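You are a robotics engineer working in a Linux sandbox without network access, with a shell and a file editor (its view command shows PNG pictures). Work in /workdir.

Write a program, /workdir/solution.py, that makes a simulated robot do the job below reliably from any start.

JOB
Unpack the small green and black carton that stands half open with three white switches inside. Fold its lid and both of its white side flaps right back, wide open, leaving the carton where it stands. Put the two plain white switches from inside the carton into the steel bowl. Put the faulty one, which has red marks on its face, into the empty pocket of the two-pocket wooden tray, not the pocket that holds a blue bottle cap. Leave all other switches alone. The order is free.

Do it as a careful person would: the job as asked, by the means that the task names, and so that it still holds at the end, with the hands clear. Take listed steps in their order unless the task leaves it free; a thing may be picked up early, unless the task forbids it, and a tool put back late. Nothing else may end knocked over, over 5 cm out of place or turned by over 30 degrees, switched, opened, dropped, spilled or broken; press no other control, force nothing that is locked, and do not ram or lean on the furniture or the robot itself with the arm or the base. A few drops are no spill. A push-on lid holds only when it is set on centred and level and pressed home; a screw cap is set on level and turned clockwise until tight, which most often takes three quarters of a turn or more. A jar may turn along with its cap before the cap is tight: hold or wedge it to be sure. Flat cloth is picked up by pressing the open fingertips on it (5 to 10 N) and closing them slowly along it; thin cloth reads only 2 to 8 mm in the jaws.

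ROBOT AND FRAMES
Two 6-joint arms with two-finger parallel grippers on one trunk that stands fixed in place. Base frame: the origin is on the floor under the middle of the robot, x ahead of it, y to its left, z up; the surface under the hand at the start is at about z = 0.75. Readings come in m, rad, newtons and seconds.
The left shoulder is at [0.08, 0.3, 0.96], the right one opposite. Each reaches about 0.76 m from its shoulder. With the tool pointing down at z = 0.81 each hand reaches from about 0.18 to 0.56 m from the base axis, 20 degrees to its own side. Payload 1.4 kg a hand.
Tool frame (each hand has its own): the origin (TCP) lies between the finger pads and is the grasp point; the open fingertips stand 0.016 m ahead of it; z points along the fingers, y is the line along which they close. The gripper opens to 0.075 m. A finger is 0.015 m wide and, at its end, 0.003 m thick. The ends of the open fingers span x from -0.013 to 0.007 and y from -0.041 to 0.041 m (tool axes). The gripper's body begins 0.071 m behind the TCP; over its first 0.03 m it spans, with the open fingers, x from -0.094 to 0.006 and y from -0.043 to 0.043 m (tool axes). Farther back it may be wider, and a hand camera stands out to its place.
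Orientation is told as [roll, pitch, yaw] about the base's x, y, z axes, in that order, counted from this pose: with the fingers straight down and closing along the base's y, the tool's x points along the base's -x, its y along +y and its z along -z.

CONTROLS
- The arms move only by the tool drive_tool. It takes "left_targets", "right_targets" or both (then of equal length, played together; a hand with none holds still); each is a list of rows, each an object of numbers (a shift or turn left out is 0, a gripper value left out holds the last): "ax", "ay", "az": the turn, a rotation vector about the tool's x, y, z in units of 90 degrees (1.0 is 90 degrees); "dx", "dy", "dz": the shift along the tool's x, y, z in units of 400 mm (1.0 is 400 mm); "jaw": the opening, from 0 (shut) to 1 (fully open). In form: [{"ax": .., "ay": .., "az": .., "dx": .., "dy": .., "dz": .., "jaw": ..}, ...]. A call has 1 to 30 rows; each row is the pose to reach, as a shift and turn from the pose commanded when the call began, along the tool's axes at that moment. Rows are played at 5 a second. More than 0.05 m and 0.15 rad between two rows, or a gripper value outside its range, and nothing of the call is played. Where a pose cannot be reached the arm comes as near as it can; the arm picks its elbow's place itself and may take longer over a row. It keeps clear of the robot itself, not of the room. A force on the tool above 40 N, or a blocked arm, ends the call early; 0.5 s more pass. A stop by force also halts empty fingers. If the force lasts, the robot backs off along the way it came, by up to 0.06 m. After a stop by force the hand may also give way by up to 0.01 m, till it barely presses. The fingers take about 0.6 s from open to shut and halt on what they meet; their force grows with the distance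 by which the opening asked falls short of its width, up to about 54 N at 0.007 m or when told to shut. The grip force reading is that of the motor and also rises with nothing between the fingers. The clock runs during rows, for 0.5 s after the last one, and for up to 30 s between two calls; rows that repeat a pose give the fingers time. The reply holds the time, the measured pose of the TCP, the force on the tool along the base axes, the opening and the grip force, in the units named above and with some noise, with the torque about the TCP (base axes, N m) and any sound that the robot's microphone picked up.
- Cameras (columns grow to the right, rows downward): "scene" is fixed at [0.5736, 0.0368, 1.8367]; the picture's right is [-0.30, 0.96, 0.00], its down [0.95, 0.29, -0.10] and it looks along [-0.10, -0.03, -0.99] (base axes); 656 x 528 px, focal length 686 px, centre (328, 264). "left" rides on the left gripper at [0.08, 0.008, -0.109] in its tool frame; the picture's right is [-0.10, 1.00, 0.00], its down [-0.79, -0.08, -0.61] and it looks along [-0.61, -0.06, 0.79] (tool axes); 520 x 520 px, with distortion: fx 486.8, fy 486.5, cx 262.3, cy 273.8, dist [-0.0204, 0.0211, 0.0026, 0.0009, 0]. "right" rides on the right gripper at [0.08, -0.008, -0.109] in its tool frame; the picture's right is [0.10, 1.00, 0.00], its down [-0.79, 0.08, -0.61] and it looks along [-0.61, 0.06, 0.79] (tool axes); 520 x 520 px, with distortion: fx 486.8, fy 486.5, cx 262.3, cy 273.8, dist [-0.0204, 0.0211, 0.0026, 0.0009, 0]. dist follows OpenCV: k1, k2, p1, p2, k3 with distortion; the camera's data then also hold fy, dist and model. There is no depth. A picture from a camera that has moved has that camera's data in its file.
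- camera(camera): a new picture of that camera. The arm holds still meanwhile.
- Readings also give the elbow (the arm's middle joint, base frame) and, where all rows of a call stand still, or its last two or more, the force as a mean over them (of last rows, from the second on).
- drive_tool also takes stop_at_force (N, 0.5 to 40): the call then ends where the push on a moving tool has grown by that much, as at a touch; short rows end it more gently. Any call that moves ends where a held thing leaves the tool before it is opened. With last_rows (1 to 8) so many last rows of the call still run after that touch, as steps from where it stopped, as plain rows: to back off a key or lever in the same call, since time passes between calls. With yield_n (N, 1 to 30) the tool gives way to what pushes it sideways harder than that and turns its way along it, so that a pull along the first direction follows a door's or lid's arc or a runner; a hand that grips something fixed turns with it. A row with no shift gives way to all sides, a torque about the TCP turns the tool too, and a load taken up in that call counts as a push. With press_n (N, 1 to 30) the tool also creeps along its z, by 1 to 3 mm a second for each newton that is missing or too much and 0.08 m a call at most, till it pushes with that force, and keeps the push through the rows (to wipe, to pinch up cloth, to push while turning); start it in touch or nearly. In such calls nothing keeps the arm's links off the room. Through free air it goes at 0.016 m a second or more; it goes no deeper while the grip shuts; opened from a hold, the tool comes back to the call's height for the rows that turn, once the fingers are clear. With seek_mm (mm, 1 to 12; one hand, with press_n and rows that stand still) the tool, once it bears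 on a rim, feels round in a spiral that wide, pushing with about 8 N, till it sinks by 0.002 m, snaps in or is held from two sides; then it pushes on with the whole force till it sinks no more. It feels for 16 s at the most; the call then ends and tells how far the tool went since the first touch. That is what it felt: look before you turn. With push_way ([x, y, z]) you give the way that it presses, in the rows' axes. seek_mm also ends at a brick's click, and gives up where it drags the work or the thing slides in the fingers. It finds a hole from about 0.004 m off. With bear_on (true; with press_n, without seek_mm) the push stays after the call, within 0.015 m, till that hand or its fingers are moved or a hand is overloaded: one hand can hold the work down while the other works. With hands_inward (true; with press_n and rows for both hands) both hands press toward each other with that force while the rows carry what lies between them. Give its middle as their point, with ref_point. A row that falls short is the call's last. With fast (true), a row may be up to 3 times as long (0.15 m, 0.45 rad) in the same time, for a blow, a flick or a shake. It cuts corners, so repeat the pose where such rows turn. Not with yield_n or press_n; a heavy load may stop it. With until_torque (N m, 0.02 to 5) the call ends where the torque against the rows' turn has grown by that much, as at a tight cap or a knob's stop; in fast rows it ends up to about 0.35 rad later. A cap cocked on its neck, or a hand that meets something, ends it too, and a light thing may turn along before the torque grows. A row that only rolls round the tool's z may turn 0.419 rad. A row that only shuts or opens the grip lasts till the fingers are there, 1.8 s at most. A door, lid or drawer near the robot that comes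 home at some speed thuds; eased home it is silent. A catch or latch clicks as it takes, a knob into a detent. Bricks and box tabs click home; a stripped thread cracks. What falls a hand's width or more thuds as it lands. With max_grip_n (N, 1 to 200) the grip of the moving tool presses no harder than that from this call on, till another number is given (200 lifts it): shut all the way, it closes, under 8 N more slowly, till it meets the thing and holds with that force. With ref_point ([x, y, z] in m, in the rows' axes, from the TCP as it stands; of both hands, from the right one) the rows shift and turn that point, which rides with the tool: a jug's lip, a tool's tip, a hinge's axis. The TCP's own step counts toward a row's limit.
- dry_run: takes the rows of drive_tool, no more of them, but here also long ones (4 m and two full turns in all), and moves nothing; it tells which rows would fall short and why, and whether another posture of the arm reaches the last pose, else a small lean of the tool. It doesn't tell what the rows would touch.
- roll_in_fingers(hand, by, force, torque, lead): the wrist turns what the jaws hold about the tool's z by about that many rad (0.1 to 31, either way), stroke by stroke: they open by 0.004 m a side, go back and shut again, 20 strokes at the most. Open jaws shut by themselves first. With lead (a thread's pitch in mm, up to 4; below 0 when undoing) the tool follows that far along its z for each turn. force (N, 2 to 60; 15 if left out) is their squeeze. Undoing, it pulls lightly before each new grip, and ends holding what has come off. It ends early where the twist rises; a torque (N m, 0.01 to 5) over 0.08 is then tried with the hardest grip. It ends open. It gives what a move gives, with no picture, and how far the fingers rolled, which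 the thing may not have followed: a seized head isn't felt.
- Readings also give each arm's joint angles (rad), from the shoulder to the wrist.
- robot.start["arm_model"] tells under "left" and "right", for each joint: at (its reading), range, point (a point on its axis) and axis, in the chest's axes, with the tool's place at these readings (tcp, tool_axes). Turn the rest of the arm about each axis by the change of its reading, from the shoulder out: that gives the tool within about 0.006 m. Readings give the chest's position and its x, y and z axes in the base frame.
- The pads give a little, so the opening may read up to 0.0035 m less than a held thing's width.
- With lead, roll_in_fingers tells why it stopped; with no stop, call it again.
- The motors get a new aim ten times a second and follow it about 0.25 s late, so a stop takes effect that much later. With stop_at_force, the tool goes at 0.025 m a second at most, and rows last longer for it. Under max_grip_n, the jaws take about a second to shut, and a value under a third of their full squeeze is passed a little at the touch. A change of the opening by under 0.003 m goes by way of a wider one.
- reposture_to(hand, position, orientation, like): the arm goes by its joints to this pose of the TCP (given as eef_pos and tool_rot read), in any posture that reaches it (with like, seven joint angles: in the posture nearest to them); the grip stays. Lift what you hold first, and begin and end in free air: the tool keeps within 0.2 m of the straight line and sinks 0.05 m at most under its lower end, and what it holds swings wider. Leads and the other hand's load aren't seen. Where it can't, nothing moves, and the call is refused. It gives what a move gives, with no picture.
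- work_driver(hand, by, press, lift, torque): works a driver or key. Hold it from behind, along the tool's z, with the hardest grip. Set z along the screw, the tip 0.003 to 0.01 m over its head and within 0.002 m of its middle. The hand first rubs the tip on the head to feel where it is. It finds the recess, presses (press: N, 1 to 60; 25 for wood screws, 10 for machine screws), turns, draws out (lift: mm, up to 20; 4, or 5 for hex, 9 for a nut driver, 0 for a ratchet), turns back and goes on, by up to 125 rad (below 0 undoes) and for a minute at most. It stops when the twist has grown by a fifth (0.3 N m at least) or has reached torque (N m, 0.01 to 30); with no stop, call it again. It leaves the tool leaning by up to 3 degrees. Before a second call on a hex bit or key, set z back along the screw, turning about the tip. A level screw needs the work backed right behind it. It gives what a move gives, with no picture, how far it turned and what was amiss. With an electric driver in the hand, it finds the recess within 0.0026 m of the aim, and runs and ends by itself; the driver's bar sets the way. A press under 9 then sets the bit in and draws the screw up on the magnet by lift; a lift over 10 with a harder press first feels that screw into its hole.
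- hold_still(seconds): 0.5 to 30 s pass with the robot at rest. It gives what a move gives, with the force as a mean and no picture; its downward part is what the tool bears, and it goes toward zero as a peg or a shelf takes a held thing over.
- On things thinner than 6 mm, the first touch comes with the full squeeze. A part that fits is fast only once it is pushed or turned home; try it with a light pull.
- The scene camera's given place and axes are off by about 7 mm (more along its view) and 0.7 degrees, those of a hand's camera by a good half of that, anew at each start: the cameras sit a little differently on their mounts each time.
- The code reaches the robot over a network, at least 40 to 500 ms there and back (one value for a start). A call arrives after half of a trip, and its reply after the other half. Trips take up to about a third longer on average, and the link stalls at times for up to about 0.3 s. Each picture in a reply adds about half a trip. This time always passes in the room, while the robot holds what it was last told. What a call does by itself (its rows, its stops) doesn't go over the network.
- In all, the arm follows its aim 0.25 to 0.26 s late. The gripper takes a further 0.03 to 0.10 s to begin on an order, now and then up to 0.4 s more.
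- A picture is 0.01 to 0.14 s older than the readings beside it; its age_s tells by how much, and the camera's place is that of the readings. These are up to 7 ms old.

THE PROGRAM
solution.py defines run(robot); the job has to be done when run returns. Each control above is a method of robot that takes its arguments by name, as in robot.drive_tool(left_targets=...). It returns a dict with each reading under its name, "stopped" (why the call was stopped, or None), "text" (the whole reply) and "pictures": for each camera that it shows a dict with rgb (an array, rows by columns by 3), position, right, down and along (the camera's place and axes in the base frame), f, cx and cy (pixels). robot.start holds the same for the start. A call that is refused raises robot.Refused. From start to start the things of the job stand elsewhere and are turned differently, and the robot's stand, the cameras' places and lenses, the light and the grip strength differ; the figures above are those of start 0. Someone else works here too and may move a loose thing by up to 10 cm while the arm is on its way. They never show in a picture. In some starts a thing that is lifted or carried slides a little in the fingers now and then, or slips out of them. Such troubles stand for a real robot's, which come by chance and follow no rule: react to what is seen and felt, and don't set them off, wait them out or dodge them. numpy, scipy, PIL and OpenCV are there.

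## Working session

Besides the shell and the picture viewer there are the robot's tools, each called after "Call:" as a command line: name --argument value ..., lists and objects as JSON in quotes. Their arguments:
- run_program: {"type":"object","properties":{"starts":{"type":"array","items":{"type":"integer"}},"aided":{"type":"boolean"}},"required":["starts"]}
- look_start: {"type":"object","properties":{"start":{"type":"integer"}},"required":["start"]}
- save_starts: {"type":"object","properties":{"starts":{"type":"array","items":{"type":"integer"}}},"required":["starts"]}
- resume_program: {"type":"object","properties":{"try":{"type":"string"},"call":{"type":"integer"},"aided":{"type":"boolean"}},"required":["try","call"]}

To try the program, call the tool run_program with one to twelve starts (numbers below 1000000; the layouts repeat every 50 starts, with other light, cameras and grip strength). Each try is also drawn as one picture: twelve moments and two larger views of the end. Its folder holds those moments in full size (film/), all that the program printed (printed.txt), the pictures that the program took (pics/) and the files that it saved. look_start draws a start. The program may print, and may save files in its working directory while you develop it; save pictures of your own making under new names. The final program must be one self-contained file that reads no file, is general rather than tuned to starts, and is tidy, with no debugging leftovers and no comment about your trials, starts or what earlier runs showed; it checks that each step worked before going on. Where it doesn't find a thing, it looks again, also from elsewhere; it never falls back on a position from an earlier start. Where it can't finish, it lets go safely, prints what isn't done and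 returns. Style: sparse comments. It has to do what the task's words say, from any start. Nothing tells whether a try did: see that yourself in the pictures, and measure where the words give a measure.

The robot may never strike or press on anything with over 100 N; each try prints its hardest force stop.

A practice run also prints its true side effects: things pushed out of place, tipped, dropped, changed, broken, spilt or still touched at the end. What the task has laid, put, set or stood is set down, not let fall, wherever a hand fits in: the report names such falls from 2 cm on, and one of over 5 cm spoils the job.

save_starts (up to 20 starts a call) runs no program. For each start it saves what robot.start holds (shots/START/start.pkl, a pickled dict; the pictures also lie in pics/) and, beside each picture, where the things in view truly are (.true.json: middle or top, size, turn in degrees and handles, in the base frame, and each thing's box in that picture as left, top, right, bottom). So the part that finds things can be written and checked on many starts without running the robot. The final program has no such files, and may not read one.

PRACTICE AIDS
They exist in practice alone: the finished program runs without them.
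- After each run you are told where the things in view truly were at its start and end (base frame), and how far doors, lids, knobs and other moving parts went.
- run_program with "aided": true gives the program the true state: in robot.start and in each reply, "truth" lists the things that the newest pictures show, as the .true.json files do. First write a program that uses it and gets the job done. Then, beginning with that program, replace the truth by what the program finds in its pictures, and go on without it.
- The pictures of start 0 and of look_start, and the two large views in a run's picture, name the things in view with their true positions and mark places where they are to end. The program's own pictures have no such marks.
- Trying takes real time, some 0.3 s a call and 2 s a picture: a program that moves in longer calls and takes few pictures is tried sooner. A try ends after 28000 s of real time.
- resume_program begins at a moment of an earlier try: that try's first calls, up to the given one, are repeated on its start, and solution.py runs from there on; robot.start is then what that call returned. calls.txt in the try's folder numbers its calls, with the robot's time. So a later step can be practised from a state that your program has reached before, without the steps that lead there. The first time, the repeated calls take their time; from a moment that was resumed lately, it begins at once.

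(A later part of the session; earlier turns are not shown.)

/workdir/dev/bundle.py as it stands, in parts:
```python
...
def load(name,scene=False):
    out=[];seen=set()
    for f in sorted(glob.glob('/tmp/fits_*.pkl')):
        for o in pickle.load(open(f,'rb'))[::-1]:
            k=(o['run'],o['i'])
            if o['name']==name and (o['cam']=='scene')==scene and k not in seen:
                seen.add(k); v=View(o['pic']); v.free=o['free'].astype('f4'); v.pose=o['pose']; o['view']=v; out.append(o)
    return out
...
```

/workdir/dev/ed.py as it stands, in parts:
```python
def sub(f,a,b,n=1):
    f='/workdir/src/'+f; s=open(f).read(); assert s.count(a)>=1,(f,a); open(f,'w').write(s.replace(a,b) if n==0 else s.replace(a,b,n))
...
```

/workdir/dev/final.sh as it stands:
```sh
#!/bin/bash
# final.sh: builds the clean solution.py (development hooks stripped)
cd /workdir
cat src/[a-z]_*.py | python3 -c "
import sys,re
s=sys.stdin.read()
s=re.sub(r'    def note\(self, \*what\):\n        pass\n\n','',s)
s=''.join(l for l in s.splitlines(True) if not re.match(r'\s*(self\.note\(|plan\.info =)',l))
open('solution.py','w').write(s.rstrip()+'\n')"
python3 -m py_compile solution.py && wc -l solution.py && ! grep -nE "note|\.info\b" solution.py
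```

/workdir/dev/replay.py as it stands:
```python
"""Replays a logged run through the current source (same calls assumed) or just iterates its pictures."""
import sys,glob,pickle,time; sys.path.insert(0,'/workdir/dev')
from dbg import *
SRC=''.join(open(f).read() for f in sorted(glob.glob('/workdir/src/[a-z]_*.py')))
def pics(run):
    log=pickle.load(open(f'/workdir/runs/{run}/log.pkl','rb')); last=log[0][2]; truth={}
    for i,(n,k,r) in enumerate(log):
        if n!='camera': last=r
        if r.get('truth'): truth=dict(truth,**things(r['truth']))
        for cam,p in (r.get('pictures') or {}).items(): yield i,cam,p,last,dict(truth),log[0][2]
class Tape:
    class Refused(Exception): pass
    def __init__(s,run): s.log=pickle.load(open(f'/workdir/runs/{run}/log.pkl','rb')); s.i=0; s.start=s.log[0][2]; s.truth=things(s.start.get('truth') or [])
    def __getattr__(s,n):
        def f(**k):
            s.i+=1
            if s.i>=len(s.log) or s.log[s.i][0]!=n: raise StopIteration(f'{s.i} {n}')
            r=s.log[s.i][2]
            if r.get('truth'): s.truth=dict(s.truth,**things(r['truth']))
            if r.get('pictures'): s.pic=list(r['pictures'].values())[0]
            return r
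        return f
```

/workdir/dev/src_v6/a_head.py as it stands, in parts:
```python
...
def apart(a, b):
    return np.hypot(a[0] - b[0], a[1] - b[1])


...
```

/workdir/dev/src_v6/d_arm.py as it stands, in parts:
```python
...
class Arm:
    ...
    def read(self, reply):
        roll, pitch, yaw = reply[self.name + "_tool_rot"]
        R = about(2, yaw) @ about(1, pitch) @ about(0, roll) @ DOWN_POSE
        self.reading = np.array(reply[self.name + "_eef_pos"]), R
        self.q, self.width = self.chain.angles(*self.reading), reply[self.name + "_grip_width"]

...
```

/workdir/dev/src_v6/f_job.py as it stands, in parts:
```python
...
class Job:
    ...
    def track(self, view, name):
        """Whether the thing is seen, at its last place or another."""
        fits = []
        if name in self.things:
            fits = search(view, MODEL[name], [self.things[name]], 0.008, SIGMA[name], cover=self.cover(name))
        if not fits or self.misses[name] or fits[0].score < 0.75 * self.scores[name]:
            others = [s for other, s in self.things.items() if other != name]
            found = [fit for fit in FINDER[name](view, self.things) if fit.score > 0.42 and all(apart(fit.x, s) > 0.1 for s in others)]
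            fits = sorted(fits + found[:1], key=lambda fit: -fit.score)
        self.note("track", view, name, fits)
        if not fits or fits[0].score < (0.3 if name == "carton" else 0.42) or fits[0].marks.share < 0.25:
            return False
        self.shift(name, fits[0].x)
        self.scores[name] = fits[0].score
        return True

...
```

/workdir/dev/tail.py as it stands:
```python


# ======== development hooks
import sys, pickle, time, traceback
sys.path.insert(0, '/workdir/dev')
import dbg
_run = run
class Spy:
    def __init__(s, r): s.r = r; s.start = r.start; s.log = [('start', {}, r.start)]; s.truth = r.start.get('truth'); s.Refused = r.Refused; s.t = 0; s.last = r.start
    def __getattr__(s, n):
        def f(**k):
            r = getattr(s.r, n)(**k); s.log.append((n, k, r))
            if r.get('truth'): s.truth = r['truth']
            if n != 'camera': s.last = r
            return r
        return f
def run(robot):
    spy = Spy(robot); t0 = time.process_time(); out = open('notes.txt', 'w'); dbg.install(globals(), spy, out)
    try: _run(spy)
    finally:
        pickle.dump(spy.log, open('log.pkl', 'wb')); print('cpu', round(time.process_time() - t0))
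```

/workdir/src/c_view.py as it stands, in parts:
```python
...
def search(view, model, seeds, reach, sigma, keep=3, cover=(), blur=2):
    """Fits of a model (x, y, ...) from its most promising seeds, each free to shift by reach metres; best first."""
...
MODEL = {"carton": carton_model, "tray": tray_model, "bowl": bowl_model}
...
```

```bash
cd /workdir && export OMP_NUM_THREADS=1 OPENBLAS_NUM_THREADS=1 && (timeout 550 python3 dev/t20.py $(seq 0 1 37) > /tmp/a.txt 2>&1 & timeout 550 python3 dev/t20.py $(seq 5050 1 5087) > /tmp/b.txt 2>&1; wait); cat /tmp/a.txt /tmp/b.txt | wc -l; cat /tmp/a.txt /tmp/b.txt | grep -E "BAD|NONE|Error" ; cat /tmp/a.txt /tmp/b.txt | awk '{print $6}' | sort | head -5; head -3 /tmp/a.txt
```

```text
71
1 med  65 | carton 0.76/0.86 alt 0.00 [0 4] | tray NONE | bowl 0.75/1.00 alt 0.00 [-5 -5] | cups [(0.9, 4), (0.75, 603)] | 0.85 [-2  2  6] | 0.91 [ 7  2 -5]
2 med 100 | carton 0.61/0.84 alt 0.00 [-13  20] | tray NONE | bowl 0.89/1.00 alt 0.00 [-5  4] | cups [(0.9, 7)] | 0.81 [-3  1  1] | 0.93 [ 1  0 -3]
4 med  76 | carton 0.70/0.78 alt 0.00 [ 4 -2] | tray NONE | bowl 0.90/1.00 alt 0.00 [-5  5] | cups [(0.95, 7)] | 0.97 [ 2 -3 -6] | 0.80 [ 4 -2 -6]
10 med  77 | carton 0.66/0.76 alt 0.00 [-9 -1] | tray NONE | bowl 0.97/1.00 alt 0.00 [-3 -1] | cups [(0.9, 4)] | 0.80 [2 0 0] | 0.83 [-5 -1  3]
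18 med  77 | carton 0.62/0.82 alt 0.00 [-11   1] | tray NONE | bowl 0.84/0.86 alt 0.36 [-1  0] | cups [(1.0, 657), (0.9, 2)] | 0.94 [  6   5 -12] | 0.94 [-4  4 11]
23 med  64 | carton 0.79/0.87 alt 0.00 [-1 -2] | tray NONE | bowl 0.79/1.00 alt 0.25 [-2  1] | cups [(1.0, 586), (0.9, 1)] | 0.98 [11  1 -6] | 0.84 [-2 -1  3]
29 med  59 | carton 0.59/0.82 alt 0.00 [-6  4] | tray NONE | bowl 0.84/1.00 alt 0.45 [0 0] | cups [(1.0, 582), (0.9, 4)] | 0.87 [ 3  2 -1] | 0.83 [-3  3 -1]
30 med  75 | carton 0.69/0.78 alt 0.00 [8 8] | tray NONE | bowl 0.78/1.00 alt 0.00 [2 3] | cups [(0.95, 4), (0.9, 641)] | 0.81 [ 0 -1  1] | 0.93 [-6 -2  4]
5051 med  78 | carton 0.64/0.84 alt 0.00 [-3  9] | tray NONE | bowl 0.88/1.00 alt 0.00 [-3  5] | cups [(0.85, 6)] | 0.80 [ 2 -1  4] | 0.80 [  2  -4 -10]
5052 med  86 | carton 0.70/0.70 alt 0.00 [-9  2] | tray NONE | bowl 0.81/1.00 alt 0.42 [-3  2] | cups [(0.9, 654)] | 0.85 [-5  1  3] | 0.94 [ 4  2 -7]
5054 med  74 | carton 0.74/0.71 alt 0.00 [ 12 -10] | tray NONE | bowl 0.79/1.00 alt 0.39 [5 1] | cups [(0.95, 3)] | 0.86 [0 1 1] | 0.96 [1 2 3]
5055 med  83 | carton 0.77/0.84 alt 0.00 [-14   2] | tray NONE | bowl 0.94/1.00 alt 0.00 [-2 -1] | cups [(0.95, 2)] | 0.87 [-5  1  2] | 0.87 [ 3  2 -2]
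5057 med  66 | carton 0.84/0.83 alt 0.00 [  3 -26] | tray NONE | bowl 0.92/1.00 alt 0.00 [ 0 -3] | cups [(1.0, 586), (0.85, 3)] | 0.84 [-6  3  5] | 0.84 [-1 -1  4]
5070 med  75 | carton 0.79/0.83 alt 0.00 [6 0] | tray NONE | bowl 0.97/1.00 alt 0.49 [1 0] | cups [(1.0, 591), (0.85, 2)] | 0.94 [-3 -1  4] | 0.88 [ 1 -3 -3]
5078 med  59 | carton 0.59/0.82 alt 0.00 [10 -8] | tray NONE | bowl 0.84/1.00 alt 0.54 [1 6] | cups [(1.0, 576), (0.9, 5)] | 0.80 [4 1 0] | 0.81 [ 6 -2  3]
5086 med  77 | carton 0.66/0.75 alt 0.00 [-14  -3] | tray NONE | bowl 0.62/1.00 alt 0.29 [-1  2] | cups [(0.85, 5)] | 0.75 [-1  0  1] | 0.90 [ 1 -1  3]
0.49/0.77
0.50/0.82
0.59/0.82
0.59/0.82
0.59/0.87
0 med  89 | carton 0.74/0.71 alt 0.00 [ 6 -6] | tray 0.92/0.64 alt 0.00 [-1  2] | bowl 1.00/1.00 alt 0.33 [ 1 -3] | cups [(0.95, 643)] | 0.93 [-2 -2 -3] | 0.90 [-2 -1  1]
1 med  65 | carton 0.76/0.86 alt 0.00 [0 4] | tray NONE | bowl 0.75/1.00 alt 0.00 [-5 -5] | cups [(0.9, 4), (0.75, 603)] | 0.85 [-2  2  6] | 0.91 [ 7  2 -5]
2 med 100 | carton 0.61/0.84 alt 0.00 [-13  20] | tray NONE | bowl 0.89/1.00 alt 0.00 [-5  4] | cups [(0.9, 7)] | 0.81 [-3  1  1] | 0.93 [ 1  0 -3]
```

```bash
cd /workdir && python3 - <<'E'
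import sys; sys.path.insert(0,'dev')
from ed import *
sub('f_job.py','''        fits = []
        if name in self.things:
            fits = search(view, MODEL''','''        fits, least = [], 0.33 if name == "carton" else 0.42
        if name in self.things:
            fits = search(view, MODEL''')
sub('f_job.py','if fit.score > 0.42 and all(apart(fit.x, s) > 0.1 for s in others)]','if fit.score > least and all(apart(fit.x, s) > 0.1 for s in others)]')
sub('f_job.py','if not fits or fits[0].score < (0.3 if name == "carton" else 0.42) or','if not fits or fits[0].score < least or')
sub('f_job.py','0.33 if name == "carton"','0.3 if name == "carton"')
E
dev/build.sh dev/tail_blind.py
```

```text
1524 solution.py
```

Call:
run_program --starts '[5010,5014,5015]' --aided true

```text
start 5010: the program ran to its end; ended at 698 s after 276 calls; force stops 0; side effects: none; picture: runs/033_start5010/film.png
truly, at the start (base frame, m): small pale green carton lid middle [0.6, -0.07, 0.885], turned to 86.1 degrees (shut 0.0, open 170.0); small pale green carton left flap middle [0.551, 0.015, 0.842], turned to 64.9 degrees (shut 0.0, open 175.0); small pale green carton right flap middle [0.551, -0.155, 0.842], turned to 64.9 degrees (shut 0.0, open 175.0); red-crossed returned switch middle [0.544, -0.07, 0.76], turned 180.0 degrees; divided wooden tray near part top [0.548, -0.33, 0.755], turned -180.0 degrees; piano switch middle [0.544, -0.02, 0.76], turned 180.0 degrees; steel bowl middle [0.666, 0.164, 0.773], turned -47.0 degrees; piano switch middle [0.544, -0.12, 0.76], turned 180.0 degrees; blue bottle cap middle [0.456, -0.33, 0.763], turned -180.0 degrees; divided wooden tray middle [0.504, -0.33, 0.777], turned -180.0 degrees; kitchen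 scale middle [0.484, 0.39, 0.759], turned 180.0 degrees; plastic cup middle [0.424, 0.16, 0.788], turned -180.0 degrees; kitchen scale tare button middle [0.429, 0.476, 0.769], slid to -0.0 (shut 0.0, open 0.002); piano switch rocker middle [0.544, -0.12, 0.771], turned to 0.0 degrees (shut 0.0, open 10.0); piano switch rocker middle [0.544, -0.07, 0.771], turned to 0.0 degrees (shut 0.0, open 10.0); small pale green carton middle [0.544, -0.07, 0.782], turned -90.0 degrees
truly, at the end (base frame, m): small pale green carton lid middle [0.675, -0.07, 0.829], turned to 170.0 degrees (shut 0.0, open 170.0); small pale green carton left flap middle [0.551, 0.061, 0.816], turned to 175.0 degrees (shut 0.0, open 175.0); small pale green carton right flap middle [0.551, -0.201, 0.816], turned to 175.0 degrees (shut 0.0, open 175.0); red-crossed returned switch middle [0.551, -0.33, 0.763], turned 178.0 degrees; divided wooden tray near part top [0.548, -0.33, 0.755], turned -180.0 degrees; piano switch middle [0.659, 0.147, 0.765], turned 162.0 degrees; steel bowl middle [0.666, 0.164, 0.773], turned -48.0 degrees; piano switch middle [0.67, 0.183, 0.765], turned 173.0 degrees; kitchen scale tare button middle [0.429, 0.476, 0.769], slid to -0.0 (shut 0.0, open 0.002); blue bottle cap middle [0.456, -0.33, 0.763], turned -180.0 degrees; kitchen scale middle [0.484, 0.39, 0.759], turned 180.0 degrees; divided wooden tray middle [0.504, -0.33, 0.777], turned -180.0 degrees; plastic cup middle [0.429, 0.164, 0.788], turned 179.0 degrees; piano switch rocker middle [0.551, -0.33, 0.774], turned to 0.0 degrees (shut 0.0, open 10.0); yellow duster middle [0.575, -0.504, 0.757], its own corners [[0.681, -0.428, 0.751], [0.46, -0.41, 0.753], [0.469, -0.586, 0.751], [0.653, -0.604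, 0.751]], 67% lying open
truly, parts that move: small pale green carton lid turns from 0 (shut) to 170 (open) degrees: 86.1 at the start, 86.1 to 170 on the way, 170 at the end; small pale green carton left flap turns from 0 (shut) to 175 (open) degrees: 64.9 at the start, 64.9 to 175 on the way, 175 at the end; small pale green carton right flap turns from 0 (shut) to 175 (open) degrees: 64.9 at the start, 64.9 to 175 on the way, 175 at the end; kitchen scale tare button slides from 0 (shut) to 2 (open) mm: -0 at the start, -0 to -0 on the way, -0 at the end; piano switch rocker turns from 0 (shut) to 10 (open) degrees: 0 at the start, 0 to 0 on the way, 0 at the end; piano switch rocker turns from 0 (shut) to 10 (open) degrees: 0 at the start, 0 to 0 on the way, 0 at the end; piano switch rocker turns from 0 (shut) to 10 (open) degrees: 0 at the start, 0 to 0 on the way, 0 at the end; piano switch rocker turns from 0 (shut) to 10 (open) degrees: 0 at the start, 0 to 0 on the way, 0 at the end
Looking again: the switch has moved
Done.
cpu 107

start 5014: the program ran to its end; ended at 811 s after 300 calls; force stops 0; side effects: none; picture: runs/033_start5014/film.png
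truly, at the start (base frame, m): small pale green carton lid middle [0.599, -0.07, 0.885], turned to 86.1 degrees (shut 0.0, open 170.0); small pale green carton left flap middle [0.55, 0.015, 0.842], turned to 64.9 degrees (shut 0.0, open 175.0); small pale green carton right flap middle [0.55, -0.155, 0.842], turned to 64.9 degrees (shut 0.0, open 175.0); red-crossed returned switch middle [0.543, -0.07, 0.76], turned 180.0 degrees; divided wooden tray near part top [0.547, -0.33, 0.755], turned -180.0 degrees; piano switch middle [0.543, -0.02, 0.76], turned 180.0 degrees; steel bowl middle [0.566, 0.17, 0.773], turned -163.0 degrees; piano switch middle [0.543, -0.12, 0.76], turned 180.0 degrees; blue bottle cap middle [0.455, -0.33, 0.763], turned -180.0 degrees; divided wooden tray middle [0.503, -0.33, 0.777], turned -180.0 degrees; kitchen scale middle [0.483, 0.39, 0.759], turned 180.0 degrees; plastic cup middle [0.423, 0.16, 0.788], turned -180.0 degrees; kitchen scale tare button middle [0.428, 0.476, 0.769], slid to -0.0 (shut 0.0, open 0.002); piano switch rocker middle [0.543, -0.12, 0.771], turned to 0.0 degrees (shut 0.0, open 10.0); yellow duster middle [0.525, -0.504, 0.757], its own corners [[0.631, -0.428, 0.751], [0.41, -0.41, 0.753], [0.419, -0.586, 0.751], [0.603, -0.604, 0.751]], 67% lying open; piano switch rocker middle [0.543, -0.07, 0.771], turned to 0.0 degrees (shut 0.0, open 10.0)
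truly, at the end (base frame, m): small pale green carton lid middle [0.674, -0.07, 0.83], turned to 169.3 degrees (shut 0.0, open 170.0); small pale green carton left flap middle [0.55, 0.061, 0.817], turned to 171.7 degrees (shut 0.0, open 175.0); small pale green carton right flap middle [0.55, -0.201, 0.816], turned to 173.8 degrees (shut 0.0, open 175.0); red-crossed returned switch middle [0.55, -0.328, 0.763], turned 176.0 degrees; divided wooden tray near part top [0.547, -0.33, 0.755], turned -180.0 degrees; piano switch middle [0.562, 0.152, 0.765], turned 160.0 degrees; steel bowl middle [0.566, 0.17, 0.773], turned -163.0 degrees; piano switch middle [0.574, 0.19, 0.765], turned 155.0 degrees; kitchen scale tare button middle [0.428, 0.476, 0.769], slid to -0.0 (shut 0.0, open 0.002); blue bottle cap middle [0.455, -0.33, 0.763], turned -180.0 degrees; kitchen scale middle [0.483, 0.39, 0.759], turned 180.0 degrees; divided wooden tray middle [0.503, -0.33, 0.777], turned -180.0 degrees; plastic cup middle [0.423, 0.16, 0.788], turned -180.0 degrees; yellow duster middle [0.525, -0.504, 0.757], its own corners [[0.631, -0.428, 0.751], [0.41, -0.41, 0.753], [0.419, -0.586, 0.751], [0.603, -0.604, 0.751]], 67% lying open; piano switch rocker middle [0.55, -0.328, 0.774], turned to 0.0 degrees (shut 0.0, open 10.0); piano switch rocker middle [0.574, 0.19, 0.776], turned to 0.0 degrees (shut 0.0, open 10.0)
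truly, parts that move: small pale green carton lid turns from 0 (shut) to 170 (open) degrees: 86.1 at the start, 86.1 to 169.3 on the way, 169.3 at the end; small pale green carton left flap turns from 0 (shut) to 175 (open) degrees: 64.9 at the start, 64.9 to 171.7 on the way, 171.7 at the end; small pale green carton right flap turns from 0 (shut) to 175 (open) degrees: 64.9 at the start, 64.9 to 173.8 on the way, 173.8 at the end; kitchen scale tare button slides from 0 (shut) to 2 (open) mm: -0 at the start, -0 to -0 on the way, -0 at the end; piano switch rocker turns from 0 (shut) to 10 (open) degrees: 0 at the start, 0 to 0 on the way, 0 at the end; piano switch rocker turns from 0 (shut) to 10 (open) degrees: 0 at the start, 0 to 0 on the way, 0 at the end; piano switch rocker turns from 0 (shut) to 10 (open) degrees: 0 at the start, 0 to 0 on the way, -0 at the end; piano switch rocker turns from 0 (shut) to 10 (open) degrees: 0 at the start, 0 to 0 on the way, 0 at the end
Done.
cpu 88

start 5015: the program ran to its end; ended at 611 s after 208 calls; force stops 0; side effects: none; picture: runs/033_start5015/film.png
truly, at the start (base frame, m): small pale green carton lid middle [0.566, 0.01, 0.885], turned to 86.1 degrees (shut 0.0, open 170.0); small pale green carton left flap middle [0.517, 0.095, 0.842], turned to 64.9 degrees (shut 0.0, open 175.0); small pale green carton right flap middle [0.517, -0.075, 0.842], turned to 64.9 degrees (shut 0.0, open 175.0); red-crossed returned switch middle [0.51, 0.01, 0.76], turned 180.0 degrees; divided wooden tray near part top [0.514, -0.25, 0.755], turned -180.0 degrees; piano switch middle [0.51, 0.06, 0.76], turned 180.0 degrees; steel bowl middle [0.639, 0.254, 0.773], turned 134.0 degrees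; piano switch middle [0.51, -0.04, 0.76], turned 180.0 degrees; plastic cup middle [0.39, 0.24, 0.788], turned -180.0 degrees; blue bottle cap middle [0.422, -0.25, 0.763], turned -180.0 degrees; divided wooden tray middle [0.47, -0.25, 0.777], turned -180.0 degrees; kitchen scale middle [0.45, 0.47, 0.759], turned -180.0 degrees; yellow duster middle [0.575, -0.454, 0.757], its own corners [[0.681, -0.378, 0.751], [0.46, -0.36, 0.753], [0.469, -0.536, 0.751], [0.653, -0.554, 0.751]], 67% lying open; kitchen scale tare button middle [0.395, 0.556, 0.769], slid to -0.0 (shut 0.0, open 0.002); piano switch rocker middle [0.51, 0.06, 0.771], turned to 0.0 degrees (shut 0.0, open 10.0); piano switch rocker middle [0.51, -0.04, 0.771], turned to 0.0 degrees (shut 0.0, open 10.0)
truly, at the end (base frame, m): small pale green carton lid middle [0.641, 0.01, 0.829], turned to 170.0 degrees (shut 0.0, open 170.0); small pale green carton left flap middle [0.517, 0.141, 0.817], turned to 171.9 degrees (shut 0.0, open 175.0); small pale green carton right flap middle [0.517, -0.121, 0.817], turned to 172.6 degrees (shut 0.0, open 175.0); red-crossed returned switch middle [0.514, -0.25, 0.763], turned -176.0 degrees; divided wooden tray near part top [0.514, -0.25, 0.755], turned -180.0 degrees; piano switch middle [0.634, 0.239, 0.765], turned 176.0 degrees; steel bowl middle [0.639, 0.254, 0.773], turned 134.0 degrees; piano switch middle [0.641, 0.275, 0.765], turned 174.0 degrees; plastic cup middle [0.39, 0.24, 0.788], turned -180.0 degrees; kitchen scale tare button middle [0.395, 0.556, 0.769], slid to -0.0 (shut 0.0, open 0.002); kitchen scale middle [0.45, 0.47, 0.759], turned -180.0 degrees; blue bottle cap middle [0.422, -0.25, 0.763], turned -180.0 degrees; divided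 wooden tray middle [0.47, -0.25, 0.777], turned -180.0 degrees; piano switch rocker middle [0.514, -0.25, 0.774], turned to 0.0 degrees (shut 0.0, open 10.0); yellow duster middle [0.575, -0.454, 0.757], its own corners [[0.681, -0.378, 0.751], [0.46, -0.36, 0.753], [0.469, -0.536, 0.751], [0.653, -0.554, 0.751]], 67% lying open; piano switch rocker middle [0.641, 0.275, 0.776], turned to 0.0 degrees (shut 0.0, open 10.0)
truly, parts that move: small pale green carton lid turns from 0 (shut) to 170 (open) degrees: 86.1 at the start, 86.1 to 170 on the way, 170 at the end; small pale green carton left flap turns from 0 (shut) to 175 (open) degrees: 64.9 at the start, 64.9 to 171.9 on the way, 171.9 at the end; small pale green carton right flap turns from 0 (shut) to 175 (open) degrees: 64.9 at the start, 64.9 to 172.6 on the way, 172.6 at the end; kitchen scale tare button slides from 0 (shut) to 2 (open) mm: -0 at the start, -0 to -0 on the way, -0 at the end; piano switch rocker turns from 0 (shut) to 10 (open) degrees: 0 at the start, 0 to 0 on the way, -0 at the end; piano switch rocker turns from 0 (shut) to 10 (open) degrees: 0 at the start, 0 to 0 on the way, 0 at the end; piano switch rocker turns from 0 (shut) to 10 (open) degrees: 0 at the start, 0 to 0 on the way, 0 at the end; piano switch rocker turns from 0 (shut) to 10 (open) degrees: 0 at the start, 0 to 0 on the way, -0 at the end
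Done.
cpu 160
```

```bash
cd /workdir && python3 - <<'E'
import json,glob,collections
names=collections.Counter(); far=[]
for n in range(50):
    seen={}
    for f in glob.glob(f'shots/{n}/pics/*.true.json'):
        d=json.load(open(f)); d=d if isinstance(d,list) else d.get('things',d)
        for t in d: 
            seen[(t['name'],tuple(t.get('centre') or t.get('top') or []))]=f.split('_')[-1]
    c=[k[1] for k in seen if k[0]=='small pale green carton'][0]
    for k,f in seen.items():
        names[k[0]]+=1
        if 'switch' in k[0] and (abs(k[1][1]-c[1])>.1 or abs(k[1][0]-c[0])>.07): far.append((n,k,f))
print(names); print(far)
E
```

```text
Traceback (most recent call last):
  File "<stdin>", line 9, in <module>
IndexError: list index out of range
```

View /workdir/runs/033_start5014/film.png

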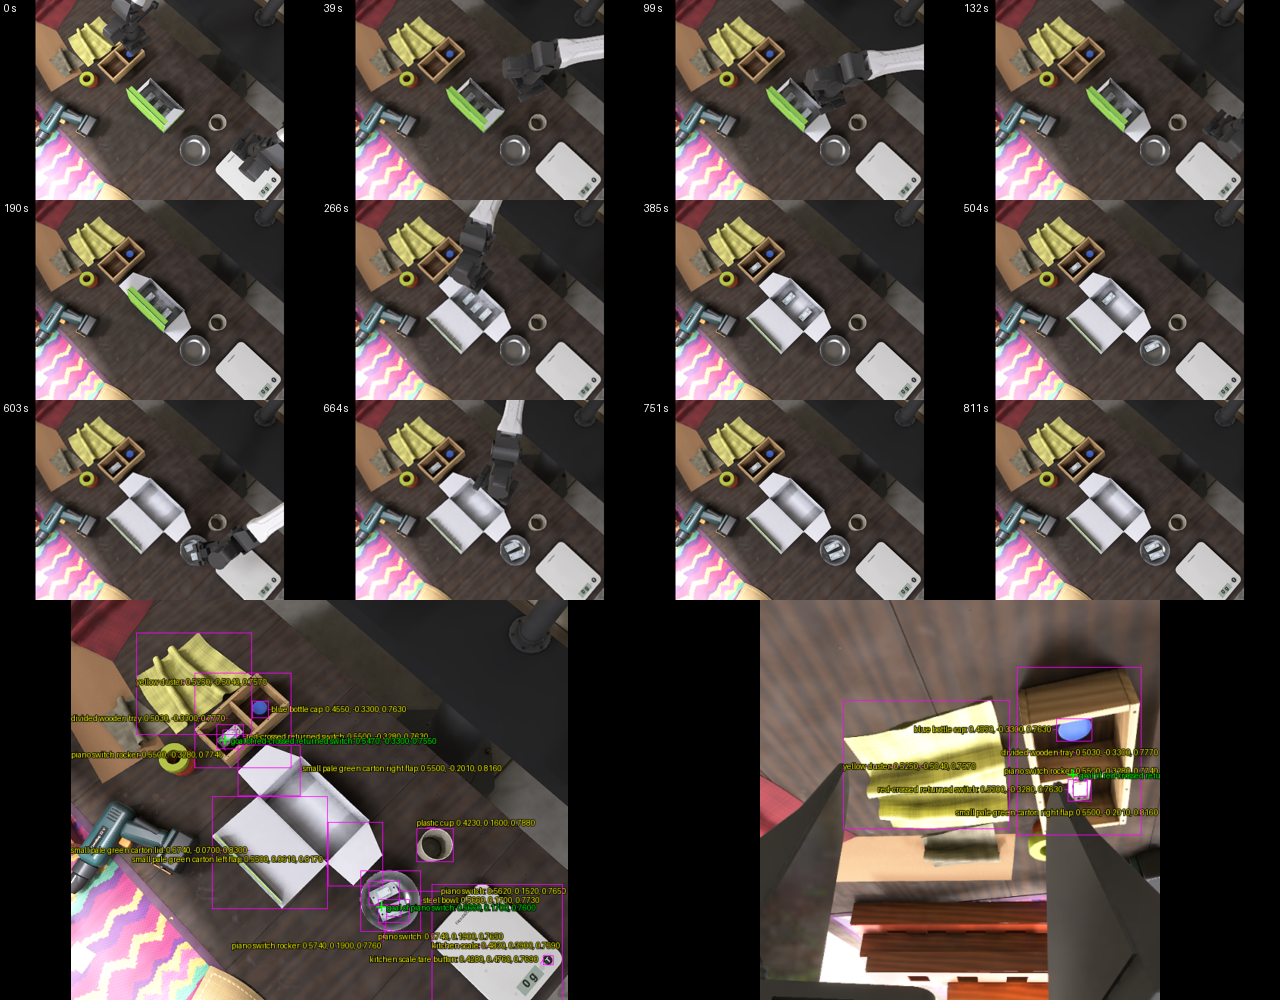

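```bash
cd /workdir && python3 - <<'E'
import json,glob,collections
f=glob.glob('shots/0/pics/*.true.json'); print(f); print(open(f[0]).read()[:600])
names=collections.Counter(); far=[]
for n in list(range(50))+list(range(5000,5100)):
    seen={}
    for f in glob.glob(f'shots/{n}/pics/*.true.json'):
        d=json.load(open(f)); d=d if isinstance(d,list) else d.get('things',d)
        for t in d: 
            seen[(t['name'],tuple(t.get('centre') or t.get('top') or []))]=f.split('_')[-1]
    c=[k[1] for k in seen if 'lid' in k[0]][0]
    for k,f in seen.items():
        names[k[0]]+=1
        if 'switch' in k[0] and (abs(k[1][1]-c[1])>.1 or abs(k[1][0]-c[0])>.1): far.append((n,k,f))
print(names); print(len(far),far[:20])
E
```

```text
['shots/0/pics/000_scene.true.json', 'shots/0/pics/000_right.true.json', 'shots/0/pics/000_left.true.json']
{"time_s": 0.0, "things": [{"name": "small pale green carton lid", "centre": [0.566, 0.015, 0.885], "handles": [[0.564, 0.015, 0.941]], "moves": "turns", "axis": [0.0, 1.0, 0.0], "pivot": [0.572, 0.015, 0.816], "now": 86.1, "shut_open": [0.0, 170.0], "box": [236, 290, 382, 354]}, {"name": "small pale green carton left flap", "centre": [0.517, 0.1, 0.842], "handles": [[0.522, 0.085, 0.876]], "moves": "turns", "axis": [-1.0, 0.0, 0.0], "pivot": [0.51, 0.114, 0.813], "now": 64.9, "shut_open": [0.0, 175.0], "box": [362, 276, 397, 332]}, {"name": "small pale green carton right flap", "centre": [0.5
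Counter({'piano switch rocker': 319, 'piano switch': 300, 'small pale green carton lid': 150, 'small pale green carton left flap': 150, 'small pale green carton right flap': 150, 'red-crossed returned switch': 150, 'divided wooden tray near part': 150, 'steel bowl': 150, 'plastic cup': 150, 'blue bottle cap': 150, 'divided wooden tray': 150, 'kitchen scale': 150, 'yellow duster': 126, 'kitchen scale tare button': 80, 'small pale green carton': 45, 'red insulating tape': 19, 'yellow insulating tape': 9, 'stubby screwdriver': 1})
0 []
```

```bash
cd /workdir && python3 - <<'E'
import pickle,glob,collections
names=collections.Counter(); odd=[]
for f in sorted(glob.glob('runs/03[1-3]*/log.pkl'))+sorted(glob.glob('runs/028*/log.pkl')):
    log=pickle.load(open(f,'rb'))
    for n,k,r in log:
        T=r.get('truth') or []
        T=T if isinstance(T,list) else T.get('things',[])
        sw=[t for t in T if 'switch' in t['name'] and 'rocker' not in t['name']]
        ro=[t for t in T if 'rocker' in t['name']]
        for t in T: names[t['name']]+=1
        if len(sw)>3 or len(ro)>3: odd.append((f,[(t['name'],t.get('centre')) for t in sw+ro]))
print(names); print(len(odd),odd[:3])
E
```

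```text
Counter({'piano switch': 7688, 'piano switch rocker': 7354, 'small pale green carton lid': 3844, 'small pale green carton left flap': 3844, 'small pale green carton right flap': 3844, 'red-crossed returned switch': 3844, 'divided wooden tray near part': 3844, 'steel bowl': 3844, 'divided wooden tray': 3674, 'blue bottle cap': 3665, 'plastic cup': 3443, 'small pale green carton': 2424, 'kitchen scale': 2413, 'kitchen scale tare button': 2055, 'yellow duster': 1973, 'red insulating tape': 589, 'stubby screwdriver': 446, 'driver battery': 351, 'yellow insulating tape': 324, 'amber battery catch': 88, 'grey rag': 46})
0 []
```

```bash
cd /workdir && dev/final.sh; python3 - <<'E'
import ast,re,collections
s=open('/workdir/solution.py').read(); t=ast.parse(s)
loads=collections.Counter(); stores=collections.Counter()
for n in ast.walk(t):
    if isinstance(n,ast.Name): (loads if isinstance(n.ctx,ast.Load) else stores)[n.id]+=1
    elif isinstance(n,ast.Attribute): (loads if isinstance(n.ctx,ast.Load) else stores)[n.attr]+=1
    elif isinstance(n,(ast.FunctionDef,ast.ClassDef)): stores[n.name]+=1
print('never read:',[k for k in stores if not loads[k]])
for f in ast.walk(t):
    if isinstance(f,ast.FunctionDef):
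        used={n.id for n in ast.walk(f) if isinstance(n,ast.Name) and isinstance(n.ctx,ast.Load)}
        st={n.id for n in ast.walk(f) if isinstance(n,ast.Name) and isinstance(n.ctx,ast.Store)}
        un=[a.arg for a in f.args.args if a.arg not in used and a.arg!='self']+[x for x in st-used if x!='_']
        if un: print(f.name,un)
L=s.splitlines(); print('longest',max(map(len,L)),'over 120:',sum(len(l)>120 for l in L),'over 130',sum(len(l)>130 for l in L))
print('comment lines',sum(l.strip().startswith('#') for l in L),'docstrings',s.count('"""')//2)
E
grep -n "spread" dev/dbg.py | head; awk 'length>120 {print FILENAME":"FNR": "length}' src/*.py | tr '\n' ' '
```

```text
1491 solution.py
never read: ['__init__', '_']
find_tray ['known']
find_bowl ['known']
__init__ ['half']
gaps ['tilt', 'lean', 'along', 'flip']
longest 144 over 120: 30 over 130 7
comment lines 15 docstrings 62
src/b_models.py:61: 123 src/b_models.py:92: 131 src/c_view.py:133: 124 src/c_view.py:155: 126 src/c_view.py:188: 131 src/c_view.py:266: 125 src/c_view.py:272: 124 src/c_view.py:299: 128 src/d_arm.py:101: 123 src/e_plan.py:58: 126 src/e_plan.py:103: 126 src/e_plan.py:142: 121 src/e_plan.py:178: 121 src/e_plan.py:193: 128 src/e_plan.py:231: 122 src/e_plan.py:239: 124 src/f_job.py:57: 129 src/f_job.py:76: 130 src/f_job.py:110: 122 src/f_job.py:127: 136 src/f_job.py:162: 123 src/f_job.py:190: 123 src/f_job.py:215: 136 src/f_job.py:273: 136 src/f_job.py:288: 122 src/f_job.py:312: 123 src/f_job.py:403: 125 src/f_job.py:454: 126 src/f_job.py:462: 138 src/f_job.py:531: 144 
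```

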